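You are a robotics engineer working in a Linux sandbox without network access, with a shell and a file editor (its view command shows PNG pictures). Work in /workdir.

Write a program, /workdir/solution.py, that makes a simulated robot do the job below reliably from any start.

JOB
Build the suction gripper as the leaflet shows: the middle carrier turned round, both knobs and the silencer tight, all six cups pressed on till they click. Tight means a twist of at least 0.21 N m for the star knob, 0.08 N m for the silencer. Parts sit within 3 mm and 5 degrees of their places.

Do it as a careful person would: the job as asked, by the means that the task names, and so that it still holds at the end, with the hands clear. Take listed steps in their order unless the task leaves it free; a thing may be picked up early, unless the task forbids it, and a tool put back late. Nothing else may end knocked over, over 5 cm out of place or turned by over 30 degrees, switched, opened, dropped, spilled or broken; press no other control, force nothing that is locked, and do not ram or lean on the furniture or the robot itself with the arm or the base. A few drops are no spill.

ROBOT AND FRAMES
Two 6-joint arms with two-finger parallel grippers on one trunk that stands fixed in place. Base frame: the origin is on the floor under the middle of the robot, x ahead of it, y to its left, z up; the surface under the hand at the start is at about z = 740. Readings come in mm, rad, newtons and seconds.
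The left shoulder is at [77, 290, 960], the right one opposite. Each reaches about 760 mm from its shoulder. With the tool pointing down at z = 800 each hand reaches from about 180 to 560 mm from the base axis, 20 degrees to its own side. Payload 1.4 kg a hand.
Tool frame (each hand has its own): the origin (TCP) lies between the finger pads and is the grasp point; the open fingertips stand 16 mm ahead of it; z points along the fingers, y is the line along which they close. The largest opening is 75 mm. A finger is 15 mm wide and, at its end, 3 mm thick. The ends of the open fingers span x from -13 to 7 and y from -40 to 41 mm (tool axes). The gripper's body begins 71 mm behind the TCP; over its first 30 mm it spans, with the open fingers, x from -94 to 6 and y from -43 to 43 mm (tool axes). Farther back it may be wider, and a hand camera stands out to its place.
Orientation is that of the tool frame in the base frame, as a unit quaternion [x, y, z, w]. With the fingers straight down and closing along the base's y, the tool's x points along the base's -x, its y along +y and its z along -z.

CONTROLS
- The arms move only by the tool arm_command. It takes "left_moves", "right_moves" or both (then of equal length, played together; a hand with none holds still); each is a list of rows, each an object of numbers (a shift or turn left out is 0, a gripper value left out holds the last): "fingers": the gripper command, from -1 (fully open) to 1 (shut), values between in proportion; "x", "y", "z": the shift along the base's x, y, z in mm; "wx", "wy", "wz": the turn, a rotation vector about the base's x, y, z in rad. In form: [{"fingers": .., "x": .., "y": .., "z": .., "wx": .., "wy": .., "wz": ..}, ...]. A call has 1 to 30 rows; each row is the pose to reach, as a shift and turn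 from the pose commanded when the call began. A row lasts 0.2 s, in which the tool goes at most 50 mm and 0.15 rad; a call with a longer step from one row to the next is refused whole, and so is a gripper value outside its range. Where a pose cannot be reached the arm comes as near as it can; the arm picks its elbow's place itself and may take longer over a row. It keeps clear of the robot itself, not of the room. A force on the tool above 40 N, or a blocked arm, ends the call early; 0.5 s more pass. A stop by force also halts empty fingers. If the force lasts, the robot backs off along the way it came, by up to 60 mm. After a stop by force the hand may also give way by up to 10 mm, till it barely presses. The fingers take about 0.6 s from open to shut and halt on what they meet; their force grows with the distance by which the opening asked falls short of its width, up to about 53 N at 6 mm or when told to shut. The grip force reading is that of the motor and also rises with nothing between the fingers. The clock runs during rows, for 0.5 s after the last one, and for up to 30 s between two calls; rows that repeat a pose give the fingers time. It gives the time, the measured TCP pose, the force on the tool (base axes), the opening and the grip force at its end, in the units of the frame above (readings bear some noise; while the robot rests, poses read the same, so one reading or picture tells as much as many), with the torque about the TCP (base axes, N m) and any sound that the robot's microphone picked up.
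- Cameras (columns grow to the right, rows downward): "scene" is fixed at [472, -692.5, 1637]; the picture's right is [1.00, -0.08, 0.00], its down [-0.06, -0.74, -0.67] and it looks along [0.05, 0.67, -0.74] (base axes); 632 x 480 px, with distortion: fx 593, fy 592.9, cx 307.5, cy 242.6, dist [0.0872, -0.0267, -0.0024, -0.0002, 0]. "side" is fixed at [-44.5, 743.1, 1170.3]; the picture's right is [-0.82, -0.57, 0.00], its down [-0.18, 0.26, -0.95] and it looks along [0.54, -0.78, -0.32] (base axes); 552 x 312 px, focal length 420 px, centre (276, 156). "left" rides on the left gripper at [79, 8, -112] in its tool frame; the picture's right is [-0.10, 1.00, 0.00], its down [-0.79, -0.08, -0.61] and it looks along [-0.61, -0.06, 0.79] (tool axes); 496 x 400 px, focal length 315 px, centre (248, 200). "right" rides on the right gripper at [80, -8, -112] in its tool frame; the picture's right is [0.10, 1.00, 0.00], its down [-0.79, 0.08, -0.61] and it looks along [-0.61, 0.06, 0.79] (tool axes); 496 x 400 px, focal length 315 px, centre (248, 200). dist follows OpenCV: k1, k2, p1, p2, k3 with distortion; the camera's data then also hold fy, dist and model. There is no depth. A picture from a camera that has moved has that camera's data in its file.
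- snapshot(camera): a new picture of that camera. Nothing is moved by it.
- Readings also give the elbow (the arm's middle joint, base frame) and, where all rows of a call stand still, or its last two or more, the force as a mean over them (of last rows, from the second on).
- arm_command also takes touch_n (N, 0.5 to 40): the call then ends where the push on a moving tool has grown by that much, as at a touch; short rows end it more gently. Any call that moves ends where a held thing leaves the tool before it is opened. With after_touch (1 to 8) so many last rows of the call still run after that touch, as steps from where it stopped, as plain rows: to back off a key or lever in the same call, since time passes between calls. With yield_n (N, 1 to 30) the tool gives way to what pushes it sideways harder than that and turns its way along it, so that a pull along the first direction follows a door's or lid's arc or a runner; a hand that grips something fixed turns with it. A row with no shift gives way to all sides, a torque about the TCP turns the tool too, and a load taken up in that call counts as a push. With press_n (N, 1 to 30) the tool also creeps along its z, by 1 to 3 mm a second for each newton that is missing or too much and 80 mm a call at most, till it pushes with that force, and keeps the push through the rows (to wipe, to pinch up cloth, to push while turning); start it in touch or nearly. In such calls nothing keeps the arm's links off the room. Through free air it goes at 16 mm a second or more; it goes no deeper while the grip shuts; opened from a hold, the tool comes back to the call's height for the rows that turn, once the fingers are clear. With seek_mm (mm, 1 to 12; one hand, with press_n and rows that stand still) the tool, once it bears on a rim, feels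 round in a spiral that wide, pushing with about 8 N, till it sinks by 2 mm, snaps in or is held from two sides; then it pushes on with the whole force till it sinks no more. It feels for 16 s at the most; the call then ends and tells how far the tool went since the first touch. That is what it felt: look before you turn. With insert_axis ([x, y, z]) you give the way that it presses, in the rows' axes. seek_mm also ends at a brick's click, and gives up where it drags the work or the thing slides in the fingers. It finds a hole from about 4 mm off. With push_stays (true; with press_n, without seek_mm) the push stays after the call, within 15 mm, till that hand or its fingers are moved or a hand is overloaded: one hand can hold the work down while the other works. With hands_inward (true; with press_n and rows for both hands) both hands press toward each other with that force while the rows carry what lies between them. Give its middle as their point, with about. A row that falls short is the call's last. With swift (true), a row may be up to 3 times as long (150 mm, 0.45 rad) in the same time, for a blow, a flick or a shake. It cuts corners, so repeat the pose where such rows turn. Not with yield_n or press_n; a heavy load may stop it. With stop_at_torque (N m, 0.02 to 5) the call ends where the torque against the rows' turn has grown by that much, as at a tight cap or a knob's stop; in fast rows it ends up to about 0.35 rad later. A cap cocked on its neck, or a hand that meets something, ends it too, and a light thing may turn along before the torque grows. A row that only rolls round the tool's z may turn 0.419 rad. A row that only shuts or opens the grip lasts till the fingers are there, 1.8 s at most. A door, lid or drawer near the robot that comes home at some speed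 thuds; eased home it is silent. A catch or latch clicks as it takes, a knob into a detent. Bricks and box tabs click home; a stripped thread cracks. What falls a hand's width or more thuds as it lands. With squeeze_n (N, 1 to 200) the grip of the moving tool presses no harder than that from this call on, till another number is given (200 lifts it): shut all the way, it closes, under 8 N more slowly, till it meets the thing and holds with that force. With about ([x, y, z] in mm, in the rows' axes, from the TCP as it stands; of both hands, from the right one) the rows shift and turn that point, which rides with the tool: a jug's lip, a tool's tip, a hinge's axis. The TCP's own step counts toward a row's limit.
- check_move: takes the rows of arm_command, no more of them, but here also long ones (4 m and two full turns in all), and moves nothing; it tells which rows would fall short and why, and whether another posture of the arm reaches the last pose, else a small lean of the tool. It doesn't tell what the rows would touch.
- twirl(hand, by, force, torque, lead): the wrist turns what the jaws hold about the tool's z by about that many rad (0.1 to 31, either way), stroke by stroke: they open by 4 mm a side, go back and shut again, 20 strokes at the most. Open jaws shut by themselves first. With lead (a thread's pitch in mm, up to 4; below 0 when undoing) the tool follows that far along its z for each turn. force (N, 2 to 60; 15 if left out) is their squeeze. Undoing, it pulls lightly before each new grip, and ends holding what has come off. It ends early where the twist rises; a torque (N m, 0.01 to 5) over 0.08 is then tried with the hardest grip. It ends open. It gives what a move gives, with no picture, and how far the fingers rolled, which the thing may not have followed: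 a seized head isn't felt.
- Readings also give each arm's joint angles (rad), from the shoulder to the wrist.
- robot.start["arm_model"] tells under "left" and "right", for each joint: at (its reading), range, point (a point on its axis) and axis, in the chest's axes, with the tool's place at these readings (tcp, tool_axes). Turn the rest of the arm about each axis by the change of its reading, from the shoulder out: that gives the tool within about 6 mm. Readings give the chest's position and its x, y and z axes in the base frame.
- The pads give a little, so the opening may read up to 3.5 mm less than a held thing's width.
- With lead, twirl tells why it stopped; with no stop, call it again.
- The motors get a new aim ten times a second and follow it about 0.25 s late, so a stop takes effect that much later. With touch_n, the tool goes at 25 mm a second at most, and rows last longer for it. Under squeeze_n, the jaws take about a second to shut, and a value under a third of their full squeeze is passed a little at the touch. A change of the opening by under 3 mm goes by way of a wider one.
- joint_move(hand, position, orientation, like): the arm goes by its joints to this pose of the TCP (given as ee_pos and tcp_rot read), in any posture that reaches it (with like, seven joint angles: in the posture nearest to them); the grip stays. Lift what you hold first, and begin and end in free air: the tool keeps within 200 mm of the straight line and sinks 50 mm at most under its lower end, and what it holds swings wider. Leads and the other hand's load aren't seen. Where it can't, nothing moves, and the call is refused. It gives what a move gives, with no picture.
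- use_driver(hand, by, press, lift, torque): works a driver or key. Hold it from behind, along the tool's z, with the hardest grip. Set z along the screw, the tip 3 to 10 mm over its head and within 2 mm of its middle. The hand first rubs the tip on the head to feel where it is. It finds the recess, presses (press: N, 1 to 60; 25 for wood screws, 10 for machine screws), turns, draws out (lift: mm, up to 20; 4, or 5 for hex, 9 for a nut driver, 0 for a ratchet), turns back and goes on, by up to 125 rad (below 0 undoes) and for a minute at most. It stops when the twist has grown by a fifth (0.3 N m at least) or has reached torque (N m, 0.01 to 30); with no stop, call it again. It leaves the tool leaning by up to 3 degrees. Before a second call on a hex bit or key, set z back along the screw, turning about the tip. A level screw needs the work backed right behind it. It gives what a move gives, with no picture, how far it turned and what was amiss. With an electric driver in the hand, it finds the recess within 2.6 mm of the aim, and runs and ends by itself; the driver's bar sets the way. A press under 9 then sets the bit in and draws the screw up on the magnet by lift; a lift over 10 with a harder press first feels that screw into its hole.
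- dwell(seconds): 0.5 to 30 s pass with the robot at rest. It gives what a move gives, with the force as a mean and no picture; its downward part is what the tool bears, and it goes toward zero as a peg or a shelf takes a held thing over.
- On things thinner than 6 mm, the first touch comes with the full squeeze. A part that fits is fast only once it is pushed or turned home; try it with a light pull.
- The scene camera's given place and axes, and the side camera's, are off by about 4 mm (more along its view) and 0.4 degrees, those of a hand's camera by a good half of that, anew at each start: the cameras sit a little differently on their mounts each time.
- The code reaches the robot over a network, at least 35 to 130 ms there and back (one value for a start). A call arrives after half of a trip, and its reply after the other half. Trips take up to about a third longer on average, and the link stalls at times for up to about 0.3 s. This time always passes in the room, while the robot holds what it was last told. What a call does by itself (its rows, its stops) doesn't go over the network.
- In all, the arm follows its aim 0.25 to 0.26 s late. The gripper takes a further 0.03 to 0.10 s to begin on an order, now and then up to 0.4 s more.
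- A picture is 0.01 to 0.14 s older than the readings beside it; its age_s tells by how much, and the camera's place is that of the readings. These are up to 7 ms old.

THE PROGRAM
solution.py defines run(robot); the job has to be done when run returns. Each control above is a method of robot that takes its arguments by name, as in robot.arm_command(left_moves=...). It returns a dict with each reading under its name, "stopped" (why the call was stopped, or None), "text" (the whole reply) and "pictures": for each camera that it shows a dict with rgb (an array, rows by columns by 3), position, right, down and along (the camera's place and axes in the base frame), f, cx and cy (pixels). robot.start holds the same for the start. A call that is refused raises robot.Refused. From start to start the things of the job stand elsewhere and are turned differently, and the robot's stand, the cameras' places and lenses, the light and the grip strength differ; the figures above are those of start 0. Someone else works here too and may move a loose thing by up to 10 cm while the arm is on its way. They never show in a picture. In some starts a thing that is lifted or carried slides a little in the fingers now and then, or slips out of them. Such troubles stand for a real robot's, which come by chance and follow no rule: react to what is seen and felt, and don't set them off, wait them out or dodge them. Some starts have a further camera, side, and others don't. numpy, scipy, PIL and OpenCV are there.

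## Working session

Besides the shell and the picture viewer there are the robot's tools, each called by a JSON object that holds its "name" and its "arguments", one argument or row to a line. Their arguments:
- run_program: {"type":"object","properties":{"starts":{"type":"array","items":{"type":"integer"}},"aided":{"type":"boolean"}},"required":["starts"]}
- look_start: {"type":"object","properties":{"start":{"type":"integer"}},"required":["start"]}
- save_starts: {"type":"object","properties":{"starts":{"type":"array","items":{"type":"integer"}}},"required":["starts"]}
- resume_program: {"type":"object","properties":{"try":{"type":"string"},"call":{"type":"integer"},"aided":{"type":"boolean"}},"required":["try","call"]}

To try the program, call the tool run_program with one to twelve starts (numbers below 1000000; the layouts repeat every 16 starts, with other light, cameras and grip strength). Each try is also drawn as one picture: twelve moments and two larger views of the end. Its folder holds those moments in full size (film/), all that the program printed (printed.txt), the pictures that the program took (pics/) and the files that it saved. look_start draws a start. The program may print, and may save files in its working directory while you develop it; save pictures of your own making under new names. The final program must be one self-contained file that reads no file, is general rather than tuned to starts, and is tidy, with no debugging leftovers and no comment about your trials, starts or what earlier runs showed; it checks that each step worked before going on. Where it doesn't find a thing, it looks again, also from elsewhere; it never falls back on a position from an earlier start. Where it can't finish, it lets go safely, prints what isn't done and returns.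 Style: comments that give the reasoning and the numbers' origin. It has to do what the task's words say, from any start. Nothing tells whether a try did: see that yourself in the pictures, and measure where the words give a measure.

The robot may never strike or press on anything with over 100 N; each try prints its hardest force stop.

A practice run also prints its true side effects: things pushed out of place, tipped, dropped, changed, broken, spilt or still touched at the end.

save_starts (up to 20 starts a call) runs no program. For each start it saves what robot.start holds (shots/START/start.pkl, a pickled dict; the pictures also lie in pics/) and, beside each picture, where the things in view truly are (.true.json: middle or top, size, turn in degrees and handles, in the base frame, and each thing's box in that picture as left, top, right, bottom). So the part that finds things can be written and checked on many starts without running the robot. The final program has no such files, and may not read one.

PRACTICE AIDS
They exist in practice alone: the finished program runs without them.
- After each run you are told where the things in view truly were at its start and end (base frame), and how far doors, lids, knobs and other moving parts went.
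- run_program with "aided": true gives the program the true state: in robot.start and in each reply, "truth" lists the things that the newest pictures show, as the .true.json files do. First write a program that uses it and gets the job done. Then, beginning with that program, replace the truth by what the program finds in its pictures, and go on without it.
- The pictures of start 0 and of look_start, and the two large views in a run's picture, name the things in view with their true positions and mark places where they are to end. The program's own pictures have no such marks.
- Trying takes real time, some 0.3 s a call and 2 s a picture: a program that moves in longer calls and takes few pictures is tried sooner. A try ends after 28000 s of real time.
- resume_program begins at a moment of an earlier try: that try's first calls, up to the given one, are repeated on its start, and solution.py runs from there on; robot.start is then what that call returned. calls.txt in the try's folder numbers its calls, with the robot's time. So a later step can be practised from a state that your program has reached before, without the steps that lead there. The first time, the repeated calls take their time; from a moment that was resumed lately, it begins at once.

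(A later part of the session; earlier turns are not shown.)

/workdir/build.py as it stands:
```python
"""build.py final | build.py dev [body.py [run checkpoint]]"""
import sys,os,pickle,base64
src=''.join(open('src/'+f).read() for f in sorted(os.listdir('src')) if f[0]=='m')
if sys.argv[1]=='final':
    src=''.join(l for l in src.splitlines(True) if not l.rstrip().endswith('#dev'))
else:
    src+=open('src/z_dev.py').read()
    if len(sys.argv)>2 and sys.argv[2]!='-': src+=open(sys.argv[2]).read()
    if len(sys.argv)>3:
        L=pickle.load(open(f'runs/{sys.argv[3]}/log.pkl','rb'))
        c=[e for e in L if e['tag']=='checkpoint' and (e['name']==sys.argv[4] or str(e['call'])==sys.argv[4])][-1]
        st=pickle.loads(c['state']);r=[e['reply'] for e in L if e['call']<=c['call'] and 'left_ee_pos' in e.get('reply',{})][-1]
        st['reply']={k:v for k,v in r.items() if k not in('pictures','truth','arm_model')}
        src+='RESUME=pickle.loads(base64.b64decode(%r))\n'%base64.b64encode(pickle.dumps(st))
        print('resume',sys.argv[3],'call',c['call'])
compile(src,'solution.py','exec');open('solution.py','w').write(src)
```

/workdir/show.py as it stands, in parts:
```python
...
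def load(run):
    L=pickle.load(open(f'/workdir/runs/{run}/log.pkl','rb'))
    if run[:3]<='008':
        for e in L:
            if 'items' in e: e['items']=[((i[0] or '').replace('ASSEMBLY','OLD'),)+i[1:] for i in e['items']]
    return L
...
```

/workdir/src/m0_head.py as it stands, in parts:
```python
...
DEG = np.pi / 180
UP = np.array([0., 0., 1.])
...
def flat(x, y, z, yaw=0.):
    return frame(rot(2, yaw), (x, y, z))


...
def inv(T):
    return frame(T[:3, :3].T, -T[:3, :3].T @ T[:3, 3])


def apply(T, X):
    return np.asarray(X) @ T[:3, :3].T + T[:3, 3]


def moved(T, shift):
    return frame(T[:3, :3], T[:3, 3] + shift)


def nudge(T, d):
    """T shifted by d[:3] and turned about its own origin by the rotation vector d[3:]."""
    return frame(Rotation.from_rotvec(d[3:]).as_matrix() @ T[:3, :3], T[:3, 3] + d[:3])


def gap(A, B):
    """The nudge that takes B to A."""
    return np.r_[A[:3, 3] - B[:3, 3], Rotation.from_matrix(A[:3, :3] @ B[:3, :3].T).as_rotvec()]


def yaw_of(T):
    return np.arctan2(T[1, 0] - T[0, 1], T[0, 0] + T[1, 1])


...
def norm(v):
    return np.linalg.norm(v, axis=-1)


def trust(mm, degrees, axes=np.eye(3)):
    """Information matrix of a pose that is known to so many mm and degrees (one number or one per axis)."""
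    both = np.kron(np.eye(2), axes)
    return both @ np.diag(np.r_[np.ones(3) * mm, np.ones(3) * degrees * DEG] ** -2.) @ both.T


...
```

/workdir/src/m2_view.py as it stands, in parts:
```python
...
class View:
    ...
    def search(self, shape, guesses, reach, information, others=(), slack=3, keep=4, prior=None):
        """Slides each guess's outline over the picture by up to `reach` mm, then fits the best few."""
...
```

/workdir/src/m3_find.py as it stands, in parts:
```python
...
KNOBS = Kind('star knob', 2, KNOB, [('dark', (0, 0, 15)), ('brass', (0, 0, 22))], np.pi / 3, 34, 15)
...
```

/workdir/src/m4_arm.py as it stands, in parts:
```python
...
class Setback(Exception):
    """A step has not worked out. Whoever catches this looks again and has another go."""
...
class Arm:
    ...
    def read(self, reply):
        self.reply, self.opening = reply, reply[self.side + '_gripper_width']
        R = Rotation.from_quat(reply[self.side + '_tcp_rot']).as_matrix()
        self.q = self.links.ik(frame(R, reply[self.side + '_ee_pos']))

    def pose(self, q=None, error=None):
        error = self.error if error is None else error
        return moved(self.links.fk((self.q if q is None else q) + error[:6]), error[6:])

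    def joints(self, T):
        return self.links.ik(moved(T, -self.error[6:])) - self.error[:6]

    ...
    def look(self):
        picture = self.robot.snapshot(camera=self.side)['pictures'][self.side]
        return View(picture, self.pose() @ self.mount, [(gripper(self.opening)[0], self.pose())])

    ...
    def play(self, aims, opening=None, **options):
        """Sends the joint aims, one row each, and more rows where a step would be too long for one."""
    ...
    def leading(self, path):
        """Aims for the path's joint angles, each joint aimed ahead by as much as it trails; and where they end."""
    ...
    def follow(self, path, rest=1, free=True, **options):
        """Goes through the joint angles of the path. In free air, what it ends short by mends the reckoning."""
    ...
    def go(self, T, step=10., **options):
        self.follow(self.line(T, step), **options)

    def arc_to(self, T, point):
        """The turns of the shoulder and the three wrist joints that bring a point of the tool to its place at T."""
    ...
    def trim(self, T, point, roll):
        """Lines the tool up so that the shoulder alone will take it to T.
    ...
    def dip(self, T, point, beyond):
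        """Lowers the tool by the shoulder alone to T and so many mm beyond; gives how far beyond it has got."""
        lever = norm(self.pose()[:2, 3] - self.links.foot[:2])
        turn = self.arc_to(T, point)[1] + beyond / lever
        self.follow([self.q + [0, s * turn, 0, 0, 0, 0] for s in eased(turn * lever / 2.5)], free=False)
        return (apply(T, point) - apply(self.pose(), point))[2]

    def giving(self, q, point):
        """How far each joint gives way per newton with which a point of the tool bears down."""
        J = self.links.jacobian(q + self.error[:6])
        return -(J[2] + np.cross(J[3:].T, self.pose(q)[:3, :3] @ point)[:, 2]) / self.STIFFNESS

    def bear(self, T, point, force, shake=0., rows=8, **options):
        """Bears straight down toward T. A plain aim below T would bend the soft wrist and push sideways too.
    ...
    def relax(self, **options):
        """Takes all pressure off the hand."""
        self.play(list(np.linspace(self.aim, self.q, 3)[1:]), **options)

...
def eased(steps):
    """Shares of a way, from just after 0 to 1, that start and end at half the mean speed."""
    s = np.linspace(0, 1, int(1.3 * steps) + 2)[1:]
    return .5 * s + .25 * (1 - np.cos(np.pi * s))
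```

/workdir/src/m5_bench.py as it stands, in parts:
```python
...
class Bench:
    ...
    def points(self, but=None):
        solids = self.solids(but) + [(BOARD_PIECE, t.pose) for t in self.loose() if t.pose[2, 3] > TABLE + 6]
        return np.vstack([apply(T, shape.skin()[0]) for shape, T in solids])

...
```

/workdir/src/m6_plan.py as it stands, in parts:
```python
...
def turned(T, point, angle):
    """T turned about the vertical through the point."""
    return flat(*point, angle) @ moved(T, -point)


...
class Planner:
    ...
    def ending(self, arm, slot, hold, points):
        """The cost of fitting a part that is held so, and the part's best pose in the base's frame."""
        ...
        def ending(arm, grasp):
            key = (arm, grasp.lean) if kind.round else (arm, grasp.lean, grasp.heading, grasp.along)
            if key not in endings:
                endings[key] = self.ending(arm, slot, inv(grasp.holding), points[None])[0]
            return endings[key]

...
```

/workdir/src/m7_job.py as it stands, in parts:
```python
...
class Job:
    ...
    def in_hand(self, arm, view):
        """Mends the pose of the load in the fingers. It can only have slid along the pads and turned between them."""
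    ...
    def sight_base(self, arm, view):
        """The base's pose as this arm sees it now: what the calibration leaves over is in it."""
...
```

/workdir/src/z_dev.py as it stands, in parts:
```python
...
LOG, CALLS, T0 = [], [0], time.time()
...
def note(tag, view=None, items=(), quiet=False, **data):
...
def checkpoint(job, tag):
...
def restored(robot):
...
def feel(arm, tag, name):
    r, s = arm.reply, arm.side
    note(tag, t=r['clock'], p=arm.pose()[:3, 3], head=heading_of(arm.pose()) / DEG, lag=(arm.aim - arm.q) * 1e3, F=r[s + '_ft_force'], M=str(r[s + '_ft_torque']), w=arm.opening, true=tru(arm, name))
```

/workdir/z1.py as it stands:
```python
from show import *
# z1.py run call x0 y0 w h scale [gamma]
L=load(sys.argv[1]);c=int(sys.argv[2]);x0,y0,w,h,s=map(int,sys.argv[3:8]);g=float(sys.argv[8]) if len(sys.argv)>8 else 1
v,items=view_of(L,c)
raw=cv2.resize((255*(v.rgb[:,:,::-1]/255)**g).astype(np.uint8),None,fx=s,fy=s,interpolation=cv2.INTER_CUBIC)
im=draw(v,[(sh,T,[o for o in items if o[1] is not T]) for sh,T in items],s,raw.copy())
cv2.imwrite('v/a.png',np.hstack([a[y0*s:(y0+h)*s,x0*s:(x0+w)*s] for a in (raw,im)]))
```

```bash
cd /workdir; export OMP_NUM_THREADS=1; cat ba.py; python3 e1.py 008_start9 009_start9 010_start9 008_start0 | grep -v CARRIER
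```

```text
from show import *
import scipy.sparse as sp
def bevelled(hx,hy,b,z0,b0):
    r=lambda d,z:ring(-hx+d,hx-d,-hy+d,hy-d,z)
    return [(r(0,z0),r(0,-b0)),(r(0,-b0),r(b,0))]
Shape.BEVEL=3.7
P0=dict(ox=0,lift=0,hx=52.6,hy=105.7,b=1.5,bz=2.4,th=18,slot=50.6,pin=21,pr=2.45,ph=10.7,pc=.7,st=90,sr=3.5,sh=40.8,sc=.7,dr=7,nx=98,nr=4.8,nz=7,nc=.7,ex=111.4,ey=12,ez=-1.6,eb=-24,
  stem=39,r1=6.55,z1=25.6,p1=3.6,t1=33,c1=.7,r2=5.3,z2=43.5,p2=2.3,t2=51,c2=.7,hr=2.9,ch=16,br=5,bh=12,bias=0)
def shapes(p):
    g=type('G',(),p)
    base=Shape(pale=[(lo+[g.ox,0,0],hi+[g.ox,0,0]) for lo,hi in bevelled(g.hx,g.hy,g.b,-g.th,g.bz)],
      dark=box(g.hx,g.ex,-g.ey,g.ey,g.eb,g.ez)+[s for y in(-g.slot,0,g.slot) for s in spot(0,y,g.dr,0)]
       +[s for y in(-g.slot,0,g.slot) for x in(-g.pin,g.pin) for s in lathe(x,y,(g.pr,0),(g.pr,g.ph-g.pc),(g.pr-g.pc,g.ph),n=12)]
       +[s for y in(-g.st,g.st) for s in lathe(0,y,(g.sr,0),(g.sr,g.sh-g.sc),(g.sr-g.sc,g.sh),n=16)],
      brass=lathe(g.nx,0,(g.nr,g.ez),(g.nr,g.nz-g.nc),(g.nr-g.nc,g.nz)),
      unseen=box(-56, 56, -56, 56, TABLE - PLATE, -52) + box(-25, 25, -25, 25, -52, -18) + box(63, 83, -36, 0, -21, -3))
    car=Shape(grey=box(-50,50,-11,11,0,g.ch)+spot(-g.pin,0,g.hr,g.ch)+spot(g.pin,0,g.hr,g.ch),
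      brass=lathe(-g.stem,0,(g.r1,20),(g.r1,g.z1),(g.p1,g.z1),(g.p1,g.t1-g.c1),(g.p1-g.c1,g.t1),n=16)+lathe(g.stem,0,(g.r2,20),(g.r2,g.z2),(g.p2,g.z2),(g.p2,g.t2-g.c2),(g.p2-g.c2,g.t2),n=16),
      unseen=[s for x in (-STEM, STEM) for s in lathe(x, 0, (8.5, CARRIER_TOP), (8.5, 20), n=12)])
    bar=Shape(red=box(-103,103,-9,9,0,g.bh),lines=spot(-g.st,0,g.br,g.bh)+spot(g.st,0,g.br,g.bh))
    return [(base,np.eye(4))]+[(car,flat(0,y*g.slot,g.lift,np.pi*(y==0))) for y in(-1,0,1)]+[(bar,flat(0,0,g.ch+g.lift,np.pi/2))]
def outl(v,shape,T,others,spacing=2.5):
    planes = shape.planes.reshape(-1, 4)
    front = np.r_[planes[:, :3] @ apply(inv(T), v.pose[:3, 3]) > planes[:, 3], True]
    a, b, f, g, sharp = shape.edges.T
    keep = (front[f] != front[g]) | (front[f] & (sharp > 0));a,b=a[keep],b[keep]
    A, B = shape.corners[a], shape.corners[b]
    length = np.minimum(norm(v.project(apply(T, A)) - v.project(apply(T, B))), 900) + 1e-9
    end = np.cumsum(length);along = np.arange(spacing / 2, end[-1], spacing);e = np.searchsorted(end, along)
    fr=((end[e] - along) / length[e])[:, None];X = B[e] + (A - B)[e] * fr
    ok = v.visible(shape, T, X, others);D = (A - B)[e[ok]]
    return a[e][ok],b[e][ok],fr[ok],X[ok],D/norm(D)[:,None]
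if __name__=='__main__':
  pics=[]
  for run in sys.argv[1:]:
    L=load(run);last=None
    for e in L:
        if e['tag'] in('base','calibrate') and e.get('pic') and e['pic'][1]!='scene' and e['items'][0][2]>.5:
            v,items=view_of(L,e['call']);B=e['items'][0][1];name=e['items'][0][0]
            n={'BASE':0,'ASSEMBLY26':1,'ASSEMBLY35':2,'ASSEMBLY44':3}.get(name,4)
            rel=inv(B)@v.pose
            if last is not None and norm(gap(rel,last)[:3])<8: continue
            last=rel
            held=[(s,inv(B)@T) for s,T in items if s in(CARRIER,BAR,KNOB)]
            v.cover=[(s,inv(B)@T) for s,T in v.cover]+held;v.pose=rel
            use=[k for k in range(n+1) if not(run=='008_start2' and k==2)]
            if run=='008_start2' and n>=2: v.cover.append((CARRIER,flat(0,0,0)))
            pics.append((run,e['call'],v,use))
  print(len(pics));p=dict(P0);names=list(p);runs=sorted({x[0] for x in pics});off={(r,k):np.zeros(3) for r in runs for k in range(1,5)};keys=list(off)
  N=len(names)+3*len(keys)
  for it,reach in enumerate([3,2,2,2,2,2]+[1.5]*14):
    S=shapes(p);C=[apply(T,s.corners) for s,T in S]
    dC=[]
    for n in names:
        S2=shapes({**p,n:p[n]+.01});dC.append([(apply(T,s.corners)-c)*100 for (s,T),c in zip(S2,C)])
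    dC=[np.array([d[k] for d in dC]) for k in range(5)]
    H=np.zeros((N,N));g=np.zeros(N);back=[];tot=0;cnt=0
    for run,call,v,use in pics:
        poses={k:(S[k][1] if k==0 else flat(*(S[k][1][:3,3]+[*off[run,k][:2],0]),yaw_of(S[k][1])+off[run,k][2]/50)) for k in use}
        Js,Jc,r,w=[],[],[],[]
        for k in use:
            T=poses[k];a,b,fr,X,D=outl(v,S[k][0],T,[(S[j][0],poses[j]) for j in use if j!=k])
            if not len(X): continue
            uv,n=v.normals(T,X,D);o,c=v.nearest_edges(uv,n,reach);W=apply(T,X);Pc=apply(inv(v.pose),W)
            at=(uv+o[:,None]*n).astype(np.float32)[None];pol=np.sign(sum(cv2.remap(gg,at,None,cv2.INTER_LINEAR)[0].sum(1)*n[:,i] for i,gg in enumerate((v.gx,v.gy))))
            o=o-p['bias']*pol
            m=n*v.f/Pc[:,2:];pull=np.c_[m,-(m*Pc[:,:2]).sum(1)/Pc[:,2]]@v.pose[:3,:3].T
            J=np.zeros((len(X),N));J[:,:len(names)]=np.einsum('pkj,kj->kp',dC[k][:,b]*(1-fr)+dC[k][:,a]*fr,pull);J[:,names.index('bias')]=pol
            if k:
                i=len(names)+3*keys.index((run,k));J[:,i:i+2]=pull[:,:2];J[:,i+2]=np.cross(W-T[:3,3],pull)[:,2]/50
            Js.append(J);Jc.append(np.c_[pull,np.cross(W,pull)]);r.append(o);w.append(c/(c+15)/(1+(o/(.3*reach))**2)/.36)
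            tot+=((c>0)&(abs(o)<.5)).sum();cnt+=len(o)
        J,K,r,w=map(np.concatenate,(Js,Jc,r,w));A=np.linalg.inv(K.T@(K*w[:,None])+trust(5,2));Bm=K.T@(J*w[:,None]);gc=K.T@(w*r)
        H+=J.T@(J*w[:,None])-Bm.T@A@Bm;g+=J.T@(w*r)-Bm.T@A@gc;back.append((A,Bm,gc))
    x=np.r_[[p[n]-P0[n] for n in names],np.concatenate([off[k] for k in keys])]
    pri=np.r_[[{'ch':.01,'bh':.01,'t2':.05,'bias':.003}.get(n,.3) for n in names],np.full(3*len(keys),.1)]**-2.
    d=np.linalg.solve(H+np.diag(pri),g-pri*x)
    for i,n in enumerate(names): p[n]+=d[i]
    for n in('b','pc','sc','nc','c1','c2','bz'): p[n]=float(np.clip(p[n],.1,3.6))
    for i,k in enumerate(keys): off[k]=off[k]+d[len(names)+3*i:][:3]
    for (run,call,v,use),(A,Bm,gc) in zip(pics,back):
        v.pose=inv(nudge(np.eye(4),A@(gc-Bm@d)))@v.pose
    print(it,'%.3f'%(tot/cnt),' '.join('%s=%.2f'%kv for kv in p.items()),flush=True)
  for k in keys:
    if abs(off[k]).max()>.001: print(k,['%.2f'%a for a in off[k]])
  pickle.dump(p,open('ba.pkl','wb'))
008_start9
175 BAR err [ 0.3 -0.  -1.8] along ray 1.0 perp 1.6 tilt est 0.7 true 9 
177 BAR err [ 0.2 -0.3 -1.6] along ray 1.0 perp 1.3 tilt est 0.6 true 8 
182 BAR err [ 0.5  8.8 -1.6] along ray -6.7 perp 6.1 tilt est 0.6 true 8 
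196 KNOB err [ 3.3  2.9 -2.3] along ray 4.8 perp 1.2 tilt est 0.1 true 3 
198 KNOB err [ 2.8  2.5 -2.6] along ray 4.5 perp 0.7 tilt est 0.4 true 3 
205 KNOB err [ 3.   2.5 -2.2] along ray 4.4 perp 1.0 tilt est 1.0 true 2 
009_start9
196 KNOB err [ 2.8  1.2 -1. ] along ray 2.9 perp 1.3 tilt est 0.9 true 3 
198 KNOB err [ 2.8  1.7 -1.1] along ray 3.3 perp 1.3 tilt est 0.5 true 3 
207 KNOB err [ 2.7  0.9 -1.5] along ray 3.0 perp 0.9 tilt est 0.8 true 2 
209 KNOB err [ 2.9  1.1 -1. ] along ray 3.0 perp 1.3 tilt est 2.3 true 0 
214 KNOB err [ 3.  -1.3 -1.2] along ray 3.3 perp 1.1 tilt est 1.9 true 0 
216 KNOB err [ 2.9 -1.2 -1.1] along ray 3.2 perp 1.1 tilt est 1.7 true 0 
010_start9
196 KNOB err [ 2.8  1.2 -1. ] along ray 2.9 perp 1.3 tilt est 0.8 true 3 
198 KNOB err [ 3.1  1.5 -1.7] along ray 3.7 perp 1.0 tilt est 0.3 true 2 
208 KNOB err [ 2.7  1.  -1.1] along ray 2.9 perp 1.2 tilt est 0.1 true 2 
008_start0
170 BAR err [ 0.5 -2.1 -3. ] along ray 3.4 perp 1.3 tilt est 0.9 true 1 
172 BAR err [ 0.  -2.2 -3. ] along ray 3.5 perp 1.1 tilt est 0.3 true 2 
182 BAR err [-0.6 -1.5 -1.8] along ray 2.3 perp 0.7 tilt est 0.5 true 1 
```

```bash
cd /workdir; export OMP_NUM_THREADS=1; python3 show.py 010_start9 196 198; cp v/a.png v/b.png; python3 z1.py 010_start9 198 150 150 200 180 4 0.6
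```

```text
(no output)
```

View /workdir/v/b.png

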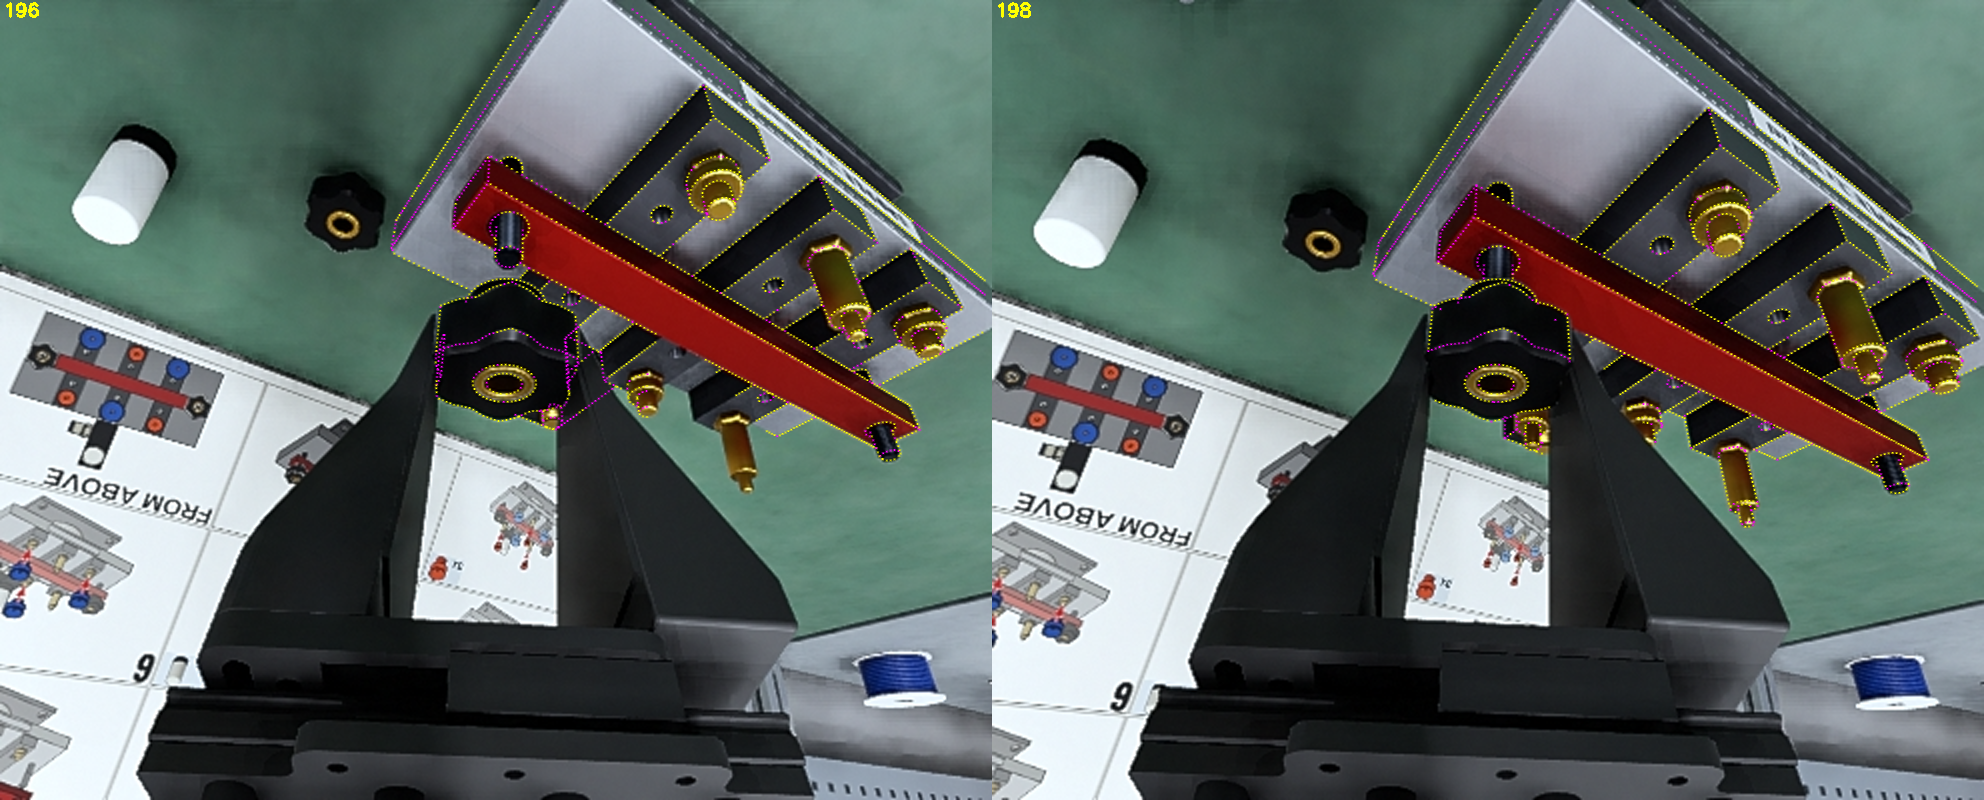

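View /workdir/v/a.png

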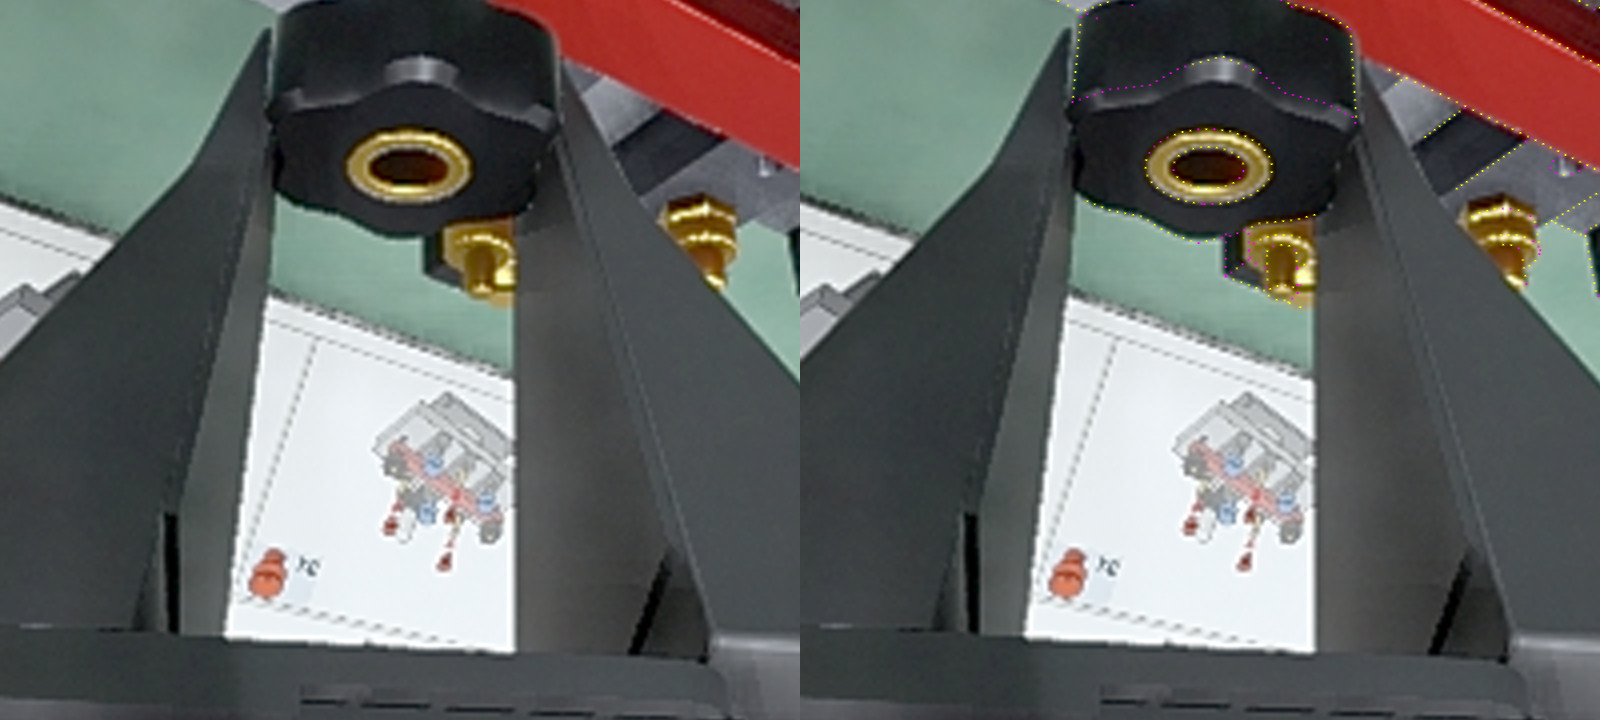

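```bash
cd /workdir; export OMP_NUM_THREADS=1; cat >> src/z_dev.py <<'E'
TRUE_BASE = flat(500, 30, 800)
def cheat(job):
    """line_up with the hold corrected along the ray by the true state."""
    def line_up(arm, goal):
        view = arm.look(); rep = LOG[-1]['reply']; keep = arm.hold
        job.in_hand(arm, view); base = job.sight_base(arm, view); kind = arm.load.kind
        if kind.round:
            fit = view.search(kind.shape, [arm.pose() @ keep], 4., trust(3, (.2, .2, 20 if kind is KNOBS else .2)), slack=1); arm.hold = inv(arm.pose()) @ fit.pose
            mid = apply(fit.pose, kind.shape.middle); ts = [apply(base @ inv(TRUE_BASE), t['centre']) for t in rep['truth'] if t['name'] == kind.name]
            if ts:
                t = min(ts, key=lambda t: norm(t - mid)); ray = (mid - view.pose[:3, 3]) / norm(mid - view.pose[:3, 3]); d = (t - mid) @ ray
                note('cheat', along=d, perp=t - mid - d * ray)
                arm.hold = inv(arm.pose()) @ moved(fit.pose, d * ray)
        seat = base @ goal
        if kind.round: seat = seat @ flat(0, 0, 0, yaw_of(inv(seat) @ arm.pose() @ arm.hold))
        note('off', off=gap(arm.pose() @ arm.hold, seat))
        return seat @ inv(arm.hold)
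    job.line_up = line_up
E
python3 - <<'E'
import re
p='src/m4_arm.py';s=open(p).read()
s=s.replace("""        turn = self.arc_to(T, point)[1] + beyond / lever
""","""        turn = self.arc_to(T, point)[1] + beyond / lever
        self.aim = np.where([1, 1, 1, 0, 0, 0], self.aim, self.q)       # or the wrist would be jerked toward its aim
""") if False else s
s=s.replace("""        self.follow([self.q + [0, s * turn, 0, 0, 0, 0] for s in eased(turn * lever / 2.5)], free=False)
""","""        still = self.q + np.clip(self.aim - self.q, -self.FRICTION / 3, self.FRICTION / 3)      # or they would be jerked along
        aims = [np.r_[still[0], self.q[1] + self.FRICTION[1] + s * turn, still[2:]] for s in eased(turn * lever / 2.5)]
        self.play([np.r_[still[0], self.aim[1], still[2:]]] + aims + aims[-1:])
""")
open(p,'w').write(s)
E
cat > b3.py <<'E'
def peck(job,arm,slot,N,sunk):
    cost,goal=job.planner.ending(arm,slot,arm.hold,job.bench.points())
    T=job.line_up(arm,goal)
    for k in range(4):
        q=arm.joints(moved(T,UP*slot.rise));arm.go(arm.pose(q-[0,.012,0,0,0,0]),step=4.)
        T=job.line_up(arm,goal);touching,tip=moved(T,UP*slot.rise),arm.hold[:3,3]
        arm.trim(touching,tip,False);feel(arm,'trimmed',N)
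        d=arm.dip(touching,tip,6.);feel(arm,'dipped %.1f'%d,N);note('miss',miss=gap(arm.pose()@arm.hold,touching@arm.hold))
        arm.bear(moved(touching,-UP*6),tip,4,0);d=gap(touching,arm.pose())[2];feel(arm,'bear %.1f'%d,N)
        arm.relax();T=job.line_up(arm,goal)
        if gap(arm.pose(),T)[2]<slot.rise-sunk: return T,goal
        arm.go(moved(T,UP*(slot.rise+12)),step=5.)
    raise Setback('no')
def body(robot):
    job=restored(robot);cheat(job);slot=job.slots[4];arm=job.arms[1];N='star knob'
    arm.hold=inv(arm.pose())@nudge(arm.pose()@arm.hold,np.r_[0,0,0,2.4*DEG,2*DEG,0])
    T,goal=peck(job,arm,slot,N,3.5);checkpoint(job,'on');tip=arm.hold[:3,3]
    axis=(T@arm.hold)[:3,3];T=moved(T,UP*gap(arm.pose(),T)[2])
    now=0.;lo,hi=-60*DEG,60*DEG
    for k in range(30):
        step=.1 if k<8 else .07
        path=[arm.joints(turned(T,axis,a)) for a in np.linspace(now,lo,int((now-lo)/step)+1)[1:]]
        aims,end=arm.leading(path);aims=[a+(3 if k==0 else 0)*arm.giving(q,tip) for a,q in zip(aims,path)]
        done=arm.play(aims+aims[-1:],stop_at_torque=.2);arm.look();feel(arm,'turned',N)
        if not done: break
        arm.relax();arm.play([arm.aim],48)
        now=hi;arm.follow([arm.joints(turned(T,axis,a)) for a in lo+(hi-lo)*eased(12)]);feel(arm,'back',N)
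        arm.play([arm.aim],0);checkpoint(job,'stroke %d'%k)
        if arm.opening<25: raise Setback('lost')
    checkpoint(job,'tight')
    arm.play([arm.aim]*3);feel(arm,'still',N);job.line_up(arm,goal)
    T=arm.pose()
    for k in range(1,16):
        arm.play([arm.joints(turned(T,axis,-.02*k))]*3);feel(arm,'more %d'%k,N)
    arm.play([arm.aim]*3,48);feel(arm,'open',N);job.sight_base(arm,arm.look())
    arm.go(moved(arm.pose(),UP*30));feel(arm,'up',N)
E
python3 build.py dev b3.py 008_start9 195
```

```text
resume 008_start9 call 195
```

{"name": "resume_program", "arguments": {
  "try": "008_start9",
  "call": 195,
  "aided": true
}}

```text
start 9: the program ran to its end; ended at 407 s after 31 calls; force stops 0; side effects: none; picture: runs/011_start9/film.png
truly, at the start (base frame, mm): cup carrier middle [359.0, 170.0, 766.0], turned -35.0 degrees; cup carrier middle [419.0, 284.0, 766.0], turned -1.0 degrees; cup carrier middle [521.0, 210.0, 766.0], turned 26.0 degrees; clamp bar middle [666.0, 213.0, 746.0], turned -78.0 degrees; large suction cup middle [498.0, -164.0, 762.0], turned -120.0 degrees; small suction cup middle [457.0, -140.0, 759.0], turned -120.0 degrees; large suction cup middle [475.0, -203.0, 762.0], turned -120.0 degrees; small suction cup middle [434.0, -179.0, 759.0], turned -120.0 degrees; large suction cup middle [453.0, -242.0, 762.0], turned -120.0 degrees; small suction cup middle [411.0, -218.0, 759.0], turned -120.0 degrees; star knob middle [583.0, -87.0, 751.0], turned -75.0 degrees; star knob middle [586.0, -219.0, 751.0], turned -57.0 degrees; silencer middle [611.0, -164.0, 762.0], turned -125.0 degrees; peg board middle [455.0, -191.0, 748.0], turned -120.0 degrees
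truly, at the end (base frame, mm): cup carrier middle [500.0, 30.0, 826.0], turned -180.0 degrees; cup carrier middle [500.0, -21.0, 826.0], turned 0.0 degrees; cup carrier middle [500.0, 80.0, 826.0], turned 1.0 degrees; clamp bar middle [500.0, 29.0, 822.0], turned -90.0 degrees; large suction cup middle [498.0, -164.0, 762.0], turned -120.0 degrees; small suction cup middle [457.0, -140.0, 759.0], turned -120.0 degrees; large suction cup middle [475.0, -203.0, 762.0], turned -120.0 degrees; small suction cup middle [434.0, -179.0, 759.0], turned -120.0 degrees; large suction cup middle [453.0, -242.0, 762.0], turned -120.0 degrees; small suction cup middle [411.0, -218.0, 759.0], turned -120.0 degrees; star knob middle [500.0, -60.0, 846.0], turned -47.0 degrees; silencer middle [611.0, -164.0, 762.0], turned -125.0 degrees; peg board middle [455.0, -191.0, 748.0], turned -120.0 degrees; gripper leaflet middle [821.0, -14.0, 873.0], turned -92.0 degrees
calls 226 real 46 s
```

```bash
cd /workdir; cut -c1-230 runs/011_start9/lines.txt
```

```text
196 in hand (0.74 161 0.46) gap=[ 1.3  0.1 -0.5  2.8 -0.1 -0.4]
196 base (0.76 1509 0.00) gap=[ 0.4  2.7 -2.3  0.3  0.1  0.3]
196 cheat  along=-2.53 perp=[-0.7 -0.3 -0.9]
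196 off  off=[-6.7 -4.3 37.7  2.1  2.5  0. ]
198 in hand (0.73 159 0.46) gap=[-1.9 -0.5  2.7  2.6 -0.4  0.8]
198 base (0.76 1449 0.00) gap=[ 0.4  2.5 -3.3 -0.2 -0.4  0.4]
198 cheat  along=-2.93 perp=[-0.6 -0.7 -1. ]
198 off  off=[-2.6 -2.  14.9  0.3  0.4  0. ]
200 trimmed  t=372.60 p=[501.5 -55.2 858.1] head=27.97 lag=[  3.8  16.5   7.  -15.7   5.4  -3.3] F=[-3.4 -1.9  0.5] M=[-0.03, 0.05, 0.01] w=28.70 true=[500.0, -60.0, 852.0] yaw -2 tilt 3
201 dipped 4.9  t=374.40 p=[501.8 -55.2 852.5] head=28.00 lag=[ 2.1 16.9  8.6 -1.9  0.3 -2.6] F=[-5.3 -4.1 -0.4] M=[0.24, -0.08, 0.03] w=28.70 true=[500.0, -60.0, 846.0] yaw -2 tilt 0
201 miss  miss=[ 0.4  0.3 -4.9  0.7  0.4 -0.1]
202 bear 5.7  t=377.10 p=[501.2 -55.6 851.7] head=27.85 lag=[  8.2  41.3  29.2  16.7 -16.6   1.5] F=[-1.8 -1.8  4.4] M=[0.34, 0.16, 0.0] w=28.80 true=[500.0, -60.0, 846.0] yaw -2 tilt 0
204 in hand (0.71 157 0.49) gap=[-2.3  0.1  2.8  0.7 -2.1  1.3]
204 base (0.75 1422 0.00) gap=[ 1.   2.6 -2.1 -0.  -0.4  0.3]
204 cheat  along=-1.84 perp=[-0.8  0.2 -0.8]
204 off  off=[0.7 0.2 7.6 0.8 0.1 0. ]
204 == on  (20 s)
205   >> stopped in row 6 (right hand): the torque grew by the amount asked; the commanded pose is now the measured one | stopped in row 6 (right hand): the torque grew by the amount asked; the commanded pose is now the measured o
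206 turned  t=381.80 p=[502.6 -56.9 852.8] head=-0.98 lag=[0. 0. 0. 0. 0. 0.] F=[5.2 2.7 1.7] M=[0.42, -0.33, -0.1] w=28.80 true=[500.0, -60.0, 846.0] yaw -31 tilt 0
206 == tight  (24 s)
207 still  t=383.30 p=[502.6 -57.1 852.7] head=-1.09 lag=[ 0.4  0.6 -1.4  0.7  0.1  1.6] F=[3.  1.2 1.8] M=[0.39, -0.06, -0.03] w=28.80 true=[500.0, -60.0, 846.0] yaw -31 tilt 0
208 in hand (0.71 155 0.45) gap=[-2.1  0.1  2.7  0.5 -2.1 -0.3]
208 base (0.79 1195 0.00) gap=[ 0.7  1.2 -2.7 -0.1 -0.2  0.5]
208 cheat  along=-2.58 perp=[-0.7  0.  -0.8]
208 off  off=[0.6 0.3 7.7 0.4 0.2 0. ]
209 more 1  t=385.60 p=[502.5 -56.7 853. ] head=-1.30 lag=[ -0.3   6.  -10.2  10.4  -5.2 -15.6] F=[7.1 3.4 1.2] M=[0.24, 0.06, 0.1] w=28.80 true=[500.0, -60.0, 846.0] yaw -31 tilt 0
210 more 2  t=386.90 p=[502.5 -56.9 852.7] head=-1.77 lag=[ -0.1   7.6 -14.8  15.4  -7.6 -27.6] F=[3.7 2.3 1.3] M=[0.13, -0.07, 0.06] w=28.80 true=[500.0, -60.0, 846.0] yaw -31 tilt 0
211 more 3  t=388.10 p=[502.5 -57.1 852.7] head=-2.93 lag=[  0.5   9.8 -18.8  18.6  -8.3 -27.9] F=[3.  0.3 1.5] M=[0.19, -0.04, 0.08] w=28.80 true=[500.0, -60.0, 846.0] yaw -33 tilt 0
212 more 4  t=389.40 p=[502.5 -57.1 852.6] head=-4.66 lag=[  0.4  11.5 -22.6  21.1  -5.4 -17.9] F=[-4.9 -3.9 -1.3] M=[0.14, -0.04, 0.1] w=28.80 true=[500.0, -60.0, 846.0] yaw -34 tilt 0
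213 more 5  t=390.60 p=[502.6 -57.2 852.5] head=-5.70 lag=[  1.2  10.6 -20.8  20.   -7.4 -20.1] F=[-5.9 -4.5 -1.7] M=[0.34, -0.13, 0.05] w=28.80 true=[500.0, -60.0, 846.0] yaw -35 tilt 0
214 more 6  t=391.90 p=[502.7 -57.5 852.5] head=-6.74 lag=[  2.   12.3 -24.1  23.   -8.6 -22.7] F=[-6.8 -4.9 -2. ] M=[0.24, -0.11, 0.04] w=28.80 true=[500.0, -60.0, 846.0] yaw -37 tilt 0
215 more 7  t=393.10 p=[502.5 -57.3 852.5] head=-7.78 lag=[  1.2  16.7 -32.6  29.9  -8.2 -23.9] F=[-5.2 -4.2 -1.5] M=[0.12, -0.05, 0.06] w=28.80 true=[500.0, -60.0, 846.0] yaw -38 tilt 0
216 more 8  t=394.30 p=[502.5 -57.3 852.5] head=-8.94 lag=[  1.3  18.4 -35.8  32.7  -8.8 -23.8] F=[-5.9 -4.8 -1.5] M=[0.15, -0.05, 0.07] w=28.80 true=[500.0, -60.0, 846.0] yaw -39 tilt 0
217 more 9  t=395.60 p=[502.4 -57.4 852.5] head=-9.85 lag=[  2.1  22.2 -43.   39.1 -11.5 -28.3] F=[-6.3 -2.8 -1.5] M=[0.07, 0.01, 0.1] w=28.80 true=[500.0, -60.0, 846.0] yaw -40 tilt 0
218 more 10  t=396.80 p=[502.4 -57.3 852.6] head=-11.49 lag=[  2.   15.4 -29.9  27.2 -10.2 -19.3] F=[-3.9 -3.3  0.2] M=[0.36, -0.14, 0.09] w=28.80 true=[500.0, -60.0, 846.0] yaw -41 tilt 0
219 more 11  t=398.10 p=[502.4 -57.3 852.7] head=-12.31 lag=[  2.   17.3 -33.1  30.6 -11.2 -25.1] F=[-1.9 -2.4 -0.6] M=[0.23, -0.14, 0.11] w=28.80 true=[500.0, -60.0, 846.0] yaw -42 tilt 0
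220 more 12  t=399.30 p=[502.4 -57.3 852.6] head=-13.62 lag=[  1.2  19.9 -38.5  34.9  -8.4 -22.1] F=[-4.7 -3.6 -2.3] M=[0.27, 0.0, 0.09] w=28.80 true=[500.0, -60.0, 846.0] yaw -43 tilt 0
221 more 13  t=400.60 p=[502.4 -57.4 852.6] head=-15.13 lag=[  2.8  10.7 -20.5  19.  -11.8 -16.2] F=[-0.1 -1.4  0.3] M=[0.24, -0.02, 0.04] w=28.80 true=[500.0, -60.0, 846.0] yaw -45 tilt 0
222 more 14  t=401.80 p=[502.3 -57.4 852.6] head=-15.95 lag=[  2.8  12.6 -24.2  22.9 -12.7 -22. ] F=[-5.2 -4.8 -1.7] M=[0.25, 0.01, 0.05] w=28.80 true=[500.0, -60.0, 846.0] yaw -46 tilt 0
223 more 15  t=403.10 p=[502.3 -57.5 852.6] head=-17.23 lag=[  2.7  17.5 -33.6  30.1 -11.6 -19.7] F=[-6.3 -4.3 -1.6] M=[0.13, 0.01, 0.07] w=28.80 true=[500.0, -60.0, 846.0] yaw -47 tilt 0
224 open  t=404.90 p=[502.5 -58.  852.7] head=-17.23 lag=[  3.7  18.1 -34.4  30.5 -11.8 -20.8] F=[-0.1  0.  -0.3] M=[0.04, -0.01, 0.0] w=47.80 true=[500.0, -60.0, 846.0] yaw -47 tilt 0
225 base (0.78 1111 0.00) gap=[ 1.   0.7 -2.8 -0.2 -0.5  0.4]
226 up  t=407.30 p=[500.3 -58.6 873.3] head=-17.10 lag=[  2.2  15.2 -17.   17.   -5.8  -7.2] F=[ 3.   2.1 -0.5] M=[0.01, 0.01, -0.03] w=47.80 true=[500.0, -60.0, 846.0] yaw -47 tilt 0
```

```bash
cd /workdir; export OMP_NUM_THREADS=1; cat > q1.py <<'E'
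from show import *
L=load(sys.argv[1]);np.set_printoptions(precision=3)
for e in L:
    if e['tag']=='play' and e['call']>=int(sys.argv[2]):
        r=[x for x in L if x['tag']=='call' and x['call']==e['call']][0]['reply']
        print(e['call'],e['q'],np.array(r[e['side']+'_joint angles']),(e['aim']-e['q'])*1e3)
E
python3 q1.py 011_start9 200 | head -30
```

```text
200 [ 0.515  0.865  0.824 -2.001 -0.056 -0.04 ] [0.515 0.864 0.    1.066 0.899 1.627 0.038] [  3.807  16.5     6.965 -15.722   5.378  -3.28 ]
201 [ 0.514  0.879  0.819 -2.003 -0.053 -0.04 ] [0.513 0.876 0.    1.065 0.895 1.623 0.04 ] [ 2.051 16.905  8.635 -1.861  0.27  -2.633]
202 [ 0.514  0.879  0.822 -2.003 -0.055 -0.042] [0.513 0.88  0.    1.061 0.899 1.625 0.042] [  8.153  41.348  29.162  16.655 -16.552   1.451]
203 [ 0.512  0.877  0.821 -2.004 -0.053 -0.044] [0.511 0.876 0.    1.061 0.897 1.623 0.044] [ 1.892  2.414  1.109  1.493 -2.688  2.323]
205 [ 0.517  0.94   0.7   -1.874 -0.199 -0.532] [0.517 0.939 0.    0.942 1.026 1.768 0.534] [0. 0. 0. 0. 0. 0.]
207 [ 0.517  0.939  0.702 -1.875 -0.199 -0.534] [0.517 0.939 0.    0.942 1.026 1.77  0.534] [ 0.419  0.559 -1.412  0.733  0.134  1.601]
209 [ 0.517  0.936  0.707 -1.879 -0.199 -0.538] [0.517 0.937 0.    0.944 1.025 1.77  0.538] [ -0.265   5.957 -10.244  10.396  -5.226 -15.63 ]
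210 [ 0.517  0.937  0.706 -1.878 -0.201 -0.546] [0.517 0.937 0.    0.944 1.025 1.772 0.546] [ -0.074   7.643 -14.771  15.38   -7.555 -27.635]
211 [ 0.517  0.938  0.704 -1.874 -0.205 -0.565] [0.517 0.937 0.    0.944 1.028 1.777 0.567] [  0.473   9.779 -18.838  18.567  -8.338 -27.898]
212 [ 0.517  0.939  0.702 -1.87  -0.213 -0.595] [0.517 0.939 0.    0.941 1.033 1.784 0.595] [  0.428  11.534 -22.621  21.096  -5.366 -17.892]
213 [ 0.516  0.943  0.695 -1.861 -0.216 -0.613] [0.517 0.941 0.    0.937 1.038 1.787 0.613] [  1.182  10.558 -20.793  20.028  -7.412 -20.059]
214 [ 0.515  0.944  0.692 -1.857 -0.219 -0.631] [0.517 0.942 0.    0.934 1.044 1.791 0.632] [  1.983  12.288 -24.121  22.967  -8.637 -22.673]
215 [ 0.516  0.943  0.695 -1.857 -0.224 -0.65 ] [0.517 0.942 0.    0.934 1.045 1.794 0.649] [  1.167  16.693 -32.573  29.947  -8.181 -23.91 ]
216 [ 0.516  0.944  0.692 -1.852 -0.228 -0.67 ] [0.517 0.944 0.    0.934 1.049 1.798 0.668] [  1.331  18.38  -35.821  32.718  -8.759 -23.8  ]
217 [ 0.516  0.944  0.692 -1.85  -0.23  -0.686] [0.517 0.944 0.    0.932 1.052 1.803 0.688] [  2.077  22.157 -43.006  39.117 -11.461 -28.282]
218 [ 0.516  0.954  0.673 -1.831 -0.235 -0.715] [0.517 0.955 0.    0.911 1.073 1.806 0.716] [  2.022  15.442 -29.858  27.218 -10.166 -19.32 ]
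219 [ 0.516  0.956  0.669 -1.826 -0.238 -0.729] [0.517 0.955 0.    0.911 1.075 1.81  0.73 ] [  1.968  17.303 -33.11   30.593 -11.203 -25.086]
220 [ 0.517  0.956  0.668 -1.822 -0.245 -0.752] [0.517 0.956 0.    0.909 1.08  1.815 0.752] [  1.168  19.864 -38.523  34.853  -8.35  -22.14 ]
221 [ 0.515  0.969  0.643 -1.798 -0.246 -0.779] [0.517 0.97  0.    0.88  1.107 1.819 0.778] [  2.809  10.65  -20.457  19.006 -11.757 -16.217]
222 [ 0.515  0.971  0.639 -1.793 -0.249 -0.793] [0.517 0.97  0.    0.878 1.11  1.82  0.794] [  2.753  12.567 -24.217  22.91  -12.721 -22.012]
223 [ 0.515  0.97   0.641 -1.791 -0.254 -0.816] [0.517 0.972 0.    0.878 1.114 1.826 0.817] [  2.651  17.47  -33.611  30.124 -11.59  -19.736]
224 [ 0.514  0.969  0.642 -1.792 -0.254 -0.815] [0.513 0.97  0.    0.88  1.112 1.824 0.815] [  3.712  18.075 -34.357  30.535 -11.78  -20.814]
226 [ 0.517  0.976  0.546 -1.689 -0.258 -0.814] [0.517 0.974 0.    0.792 1.21  1.829 0.813] [  0.996  12.444 -37.074  28.481  -3.505  -7.379]
```

```bash
cd /workdir; export OMP_NUM_THREADS=1; python3 - <<'E'
s=open('b3.py').read()
s=s.replace("stop_at_torque=.2)","stop_at_torque=.4)").replace("step=.1 if k<8 else .07","step=.1 if k<10 else .07")
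s=s.replace("for k in range(1,16):\n        arm.play([arm.joints(turned(T,axis,-.02*k))]*3)","for k in range(1,16):\n        arm.play([arm.joints(turned(T,axis,-.025*k))]*3)")
s=s.replace("now=hi;arm.follow(","T=moved(T,UP*gap(arm.pose(),T)[2]);now=hi;arm.follow(")
open('b3.py','w').write(s)
E
python3 build.py dev b3.py 008_start9 195
```

```text
resume 008_start9 call 195
```

{"name": "resume_program", "arguments": {
  "try": "008_start9",
  "call": 195,
  "aided": true
}}

```text
start 9: the program ran to its end; ended at 412 s after 35 calls; force stops 0; side effects: none; picture: runs/012_start9/film.png
truly, at the start (base frame, mm): cup carrier middle [359.0, 170.0, 766.0], turned -35.0 degrees; cup carrier middle [419.0, 284.0, 766.0], turned -1.0 degrees; cup carrier middle [521.0, 210.0, 766.0], turned 26.0 degrees; clamp bar middle [666.0, 213.0, 746.0], turned -78.0 degrees; large suction cup middle [498.0, -164.0, 762.0], turned -120.0 degrees; small suction cup middle [457.0, -140.0, 759.0], turned -120.0 degrees; large suction cup middle [475.0, -203.0, 762.0], turned -120.0 degrees; small suction cup middle [434.0, -179.0, 759.0], turned -120.0 degrees; large suction cup middle [453.0, -242.0, 762.0], turned -120.0 degrees; small suction cup middle [411.0, -218.0, 759.0], turned -120.0 degrees; star knob middle [583.0, -87.0, 751.0], turned -75.0 degrees; star knob middle [586.0, -219.0, 751.0], turned -57.0 degrees; silencer middle [611.0, -164.0, 762.0], turned -125.0 degrees; peg board middle [455.0, -191.0, 748.0], turned -120.0 degrees
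truly, at the end (base frame, mm): cup carrier middle [500.0, 30.0, 826.0], turned -180.0 degrees; cup carrier middle [500.0, -21.0, 826.0], turned 0.0 degrees; cup carrier middle [500.0, 80.0, 826.0], turned 1.0 degrees; clamp bar middle [500.0, 29.0, 822.0], turned -90.0 degrees; large suction cup middle [498.0, -164.0, 762.0], turned -120.0 degrees; small suction cup middle [457.0, -140.0, 759.0], turned -120.0 degrees; large suction cup middle [475.0, -203.0, 762.0], turned -120.0 degrees; small suction cup middle [434.0, -179.0, 759.0], turned -120.0 degrees; large suction cup middle [453.0, -242.0, 762.0], turned -120.0 degrees; small suction cup middle [411.0, -218.0, 759.0], turned -120.0 degrees; star knob middle [583.0, -87.0, 751.0], turned -75.0 degrees; star knob middle [500.0, -60.0, 846.0], turned -72.0 degrees; silencer middle [611.0, -164.0, 762.0], turned -125.0 degrees; peg board middle [455.0, -191.0, 748.0], turned -120.0 degrees; gripper leaflet middle [821.0, -14.0, 873.0], turned -92.0 degrees
calls 230 real 53 s
```

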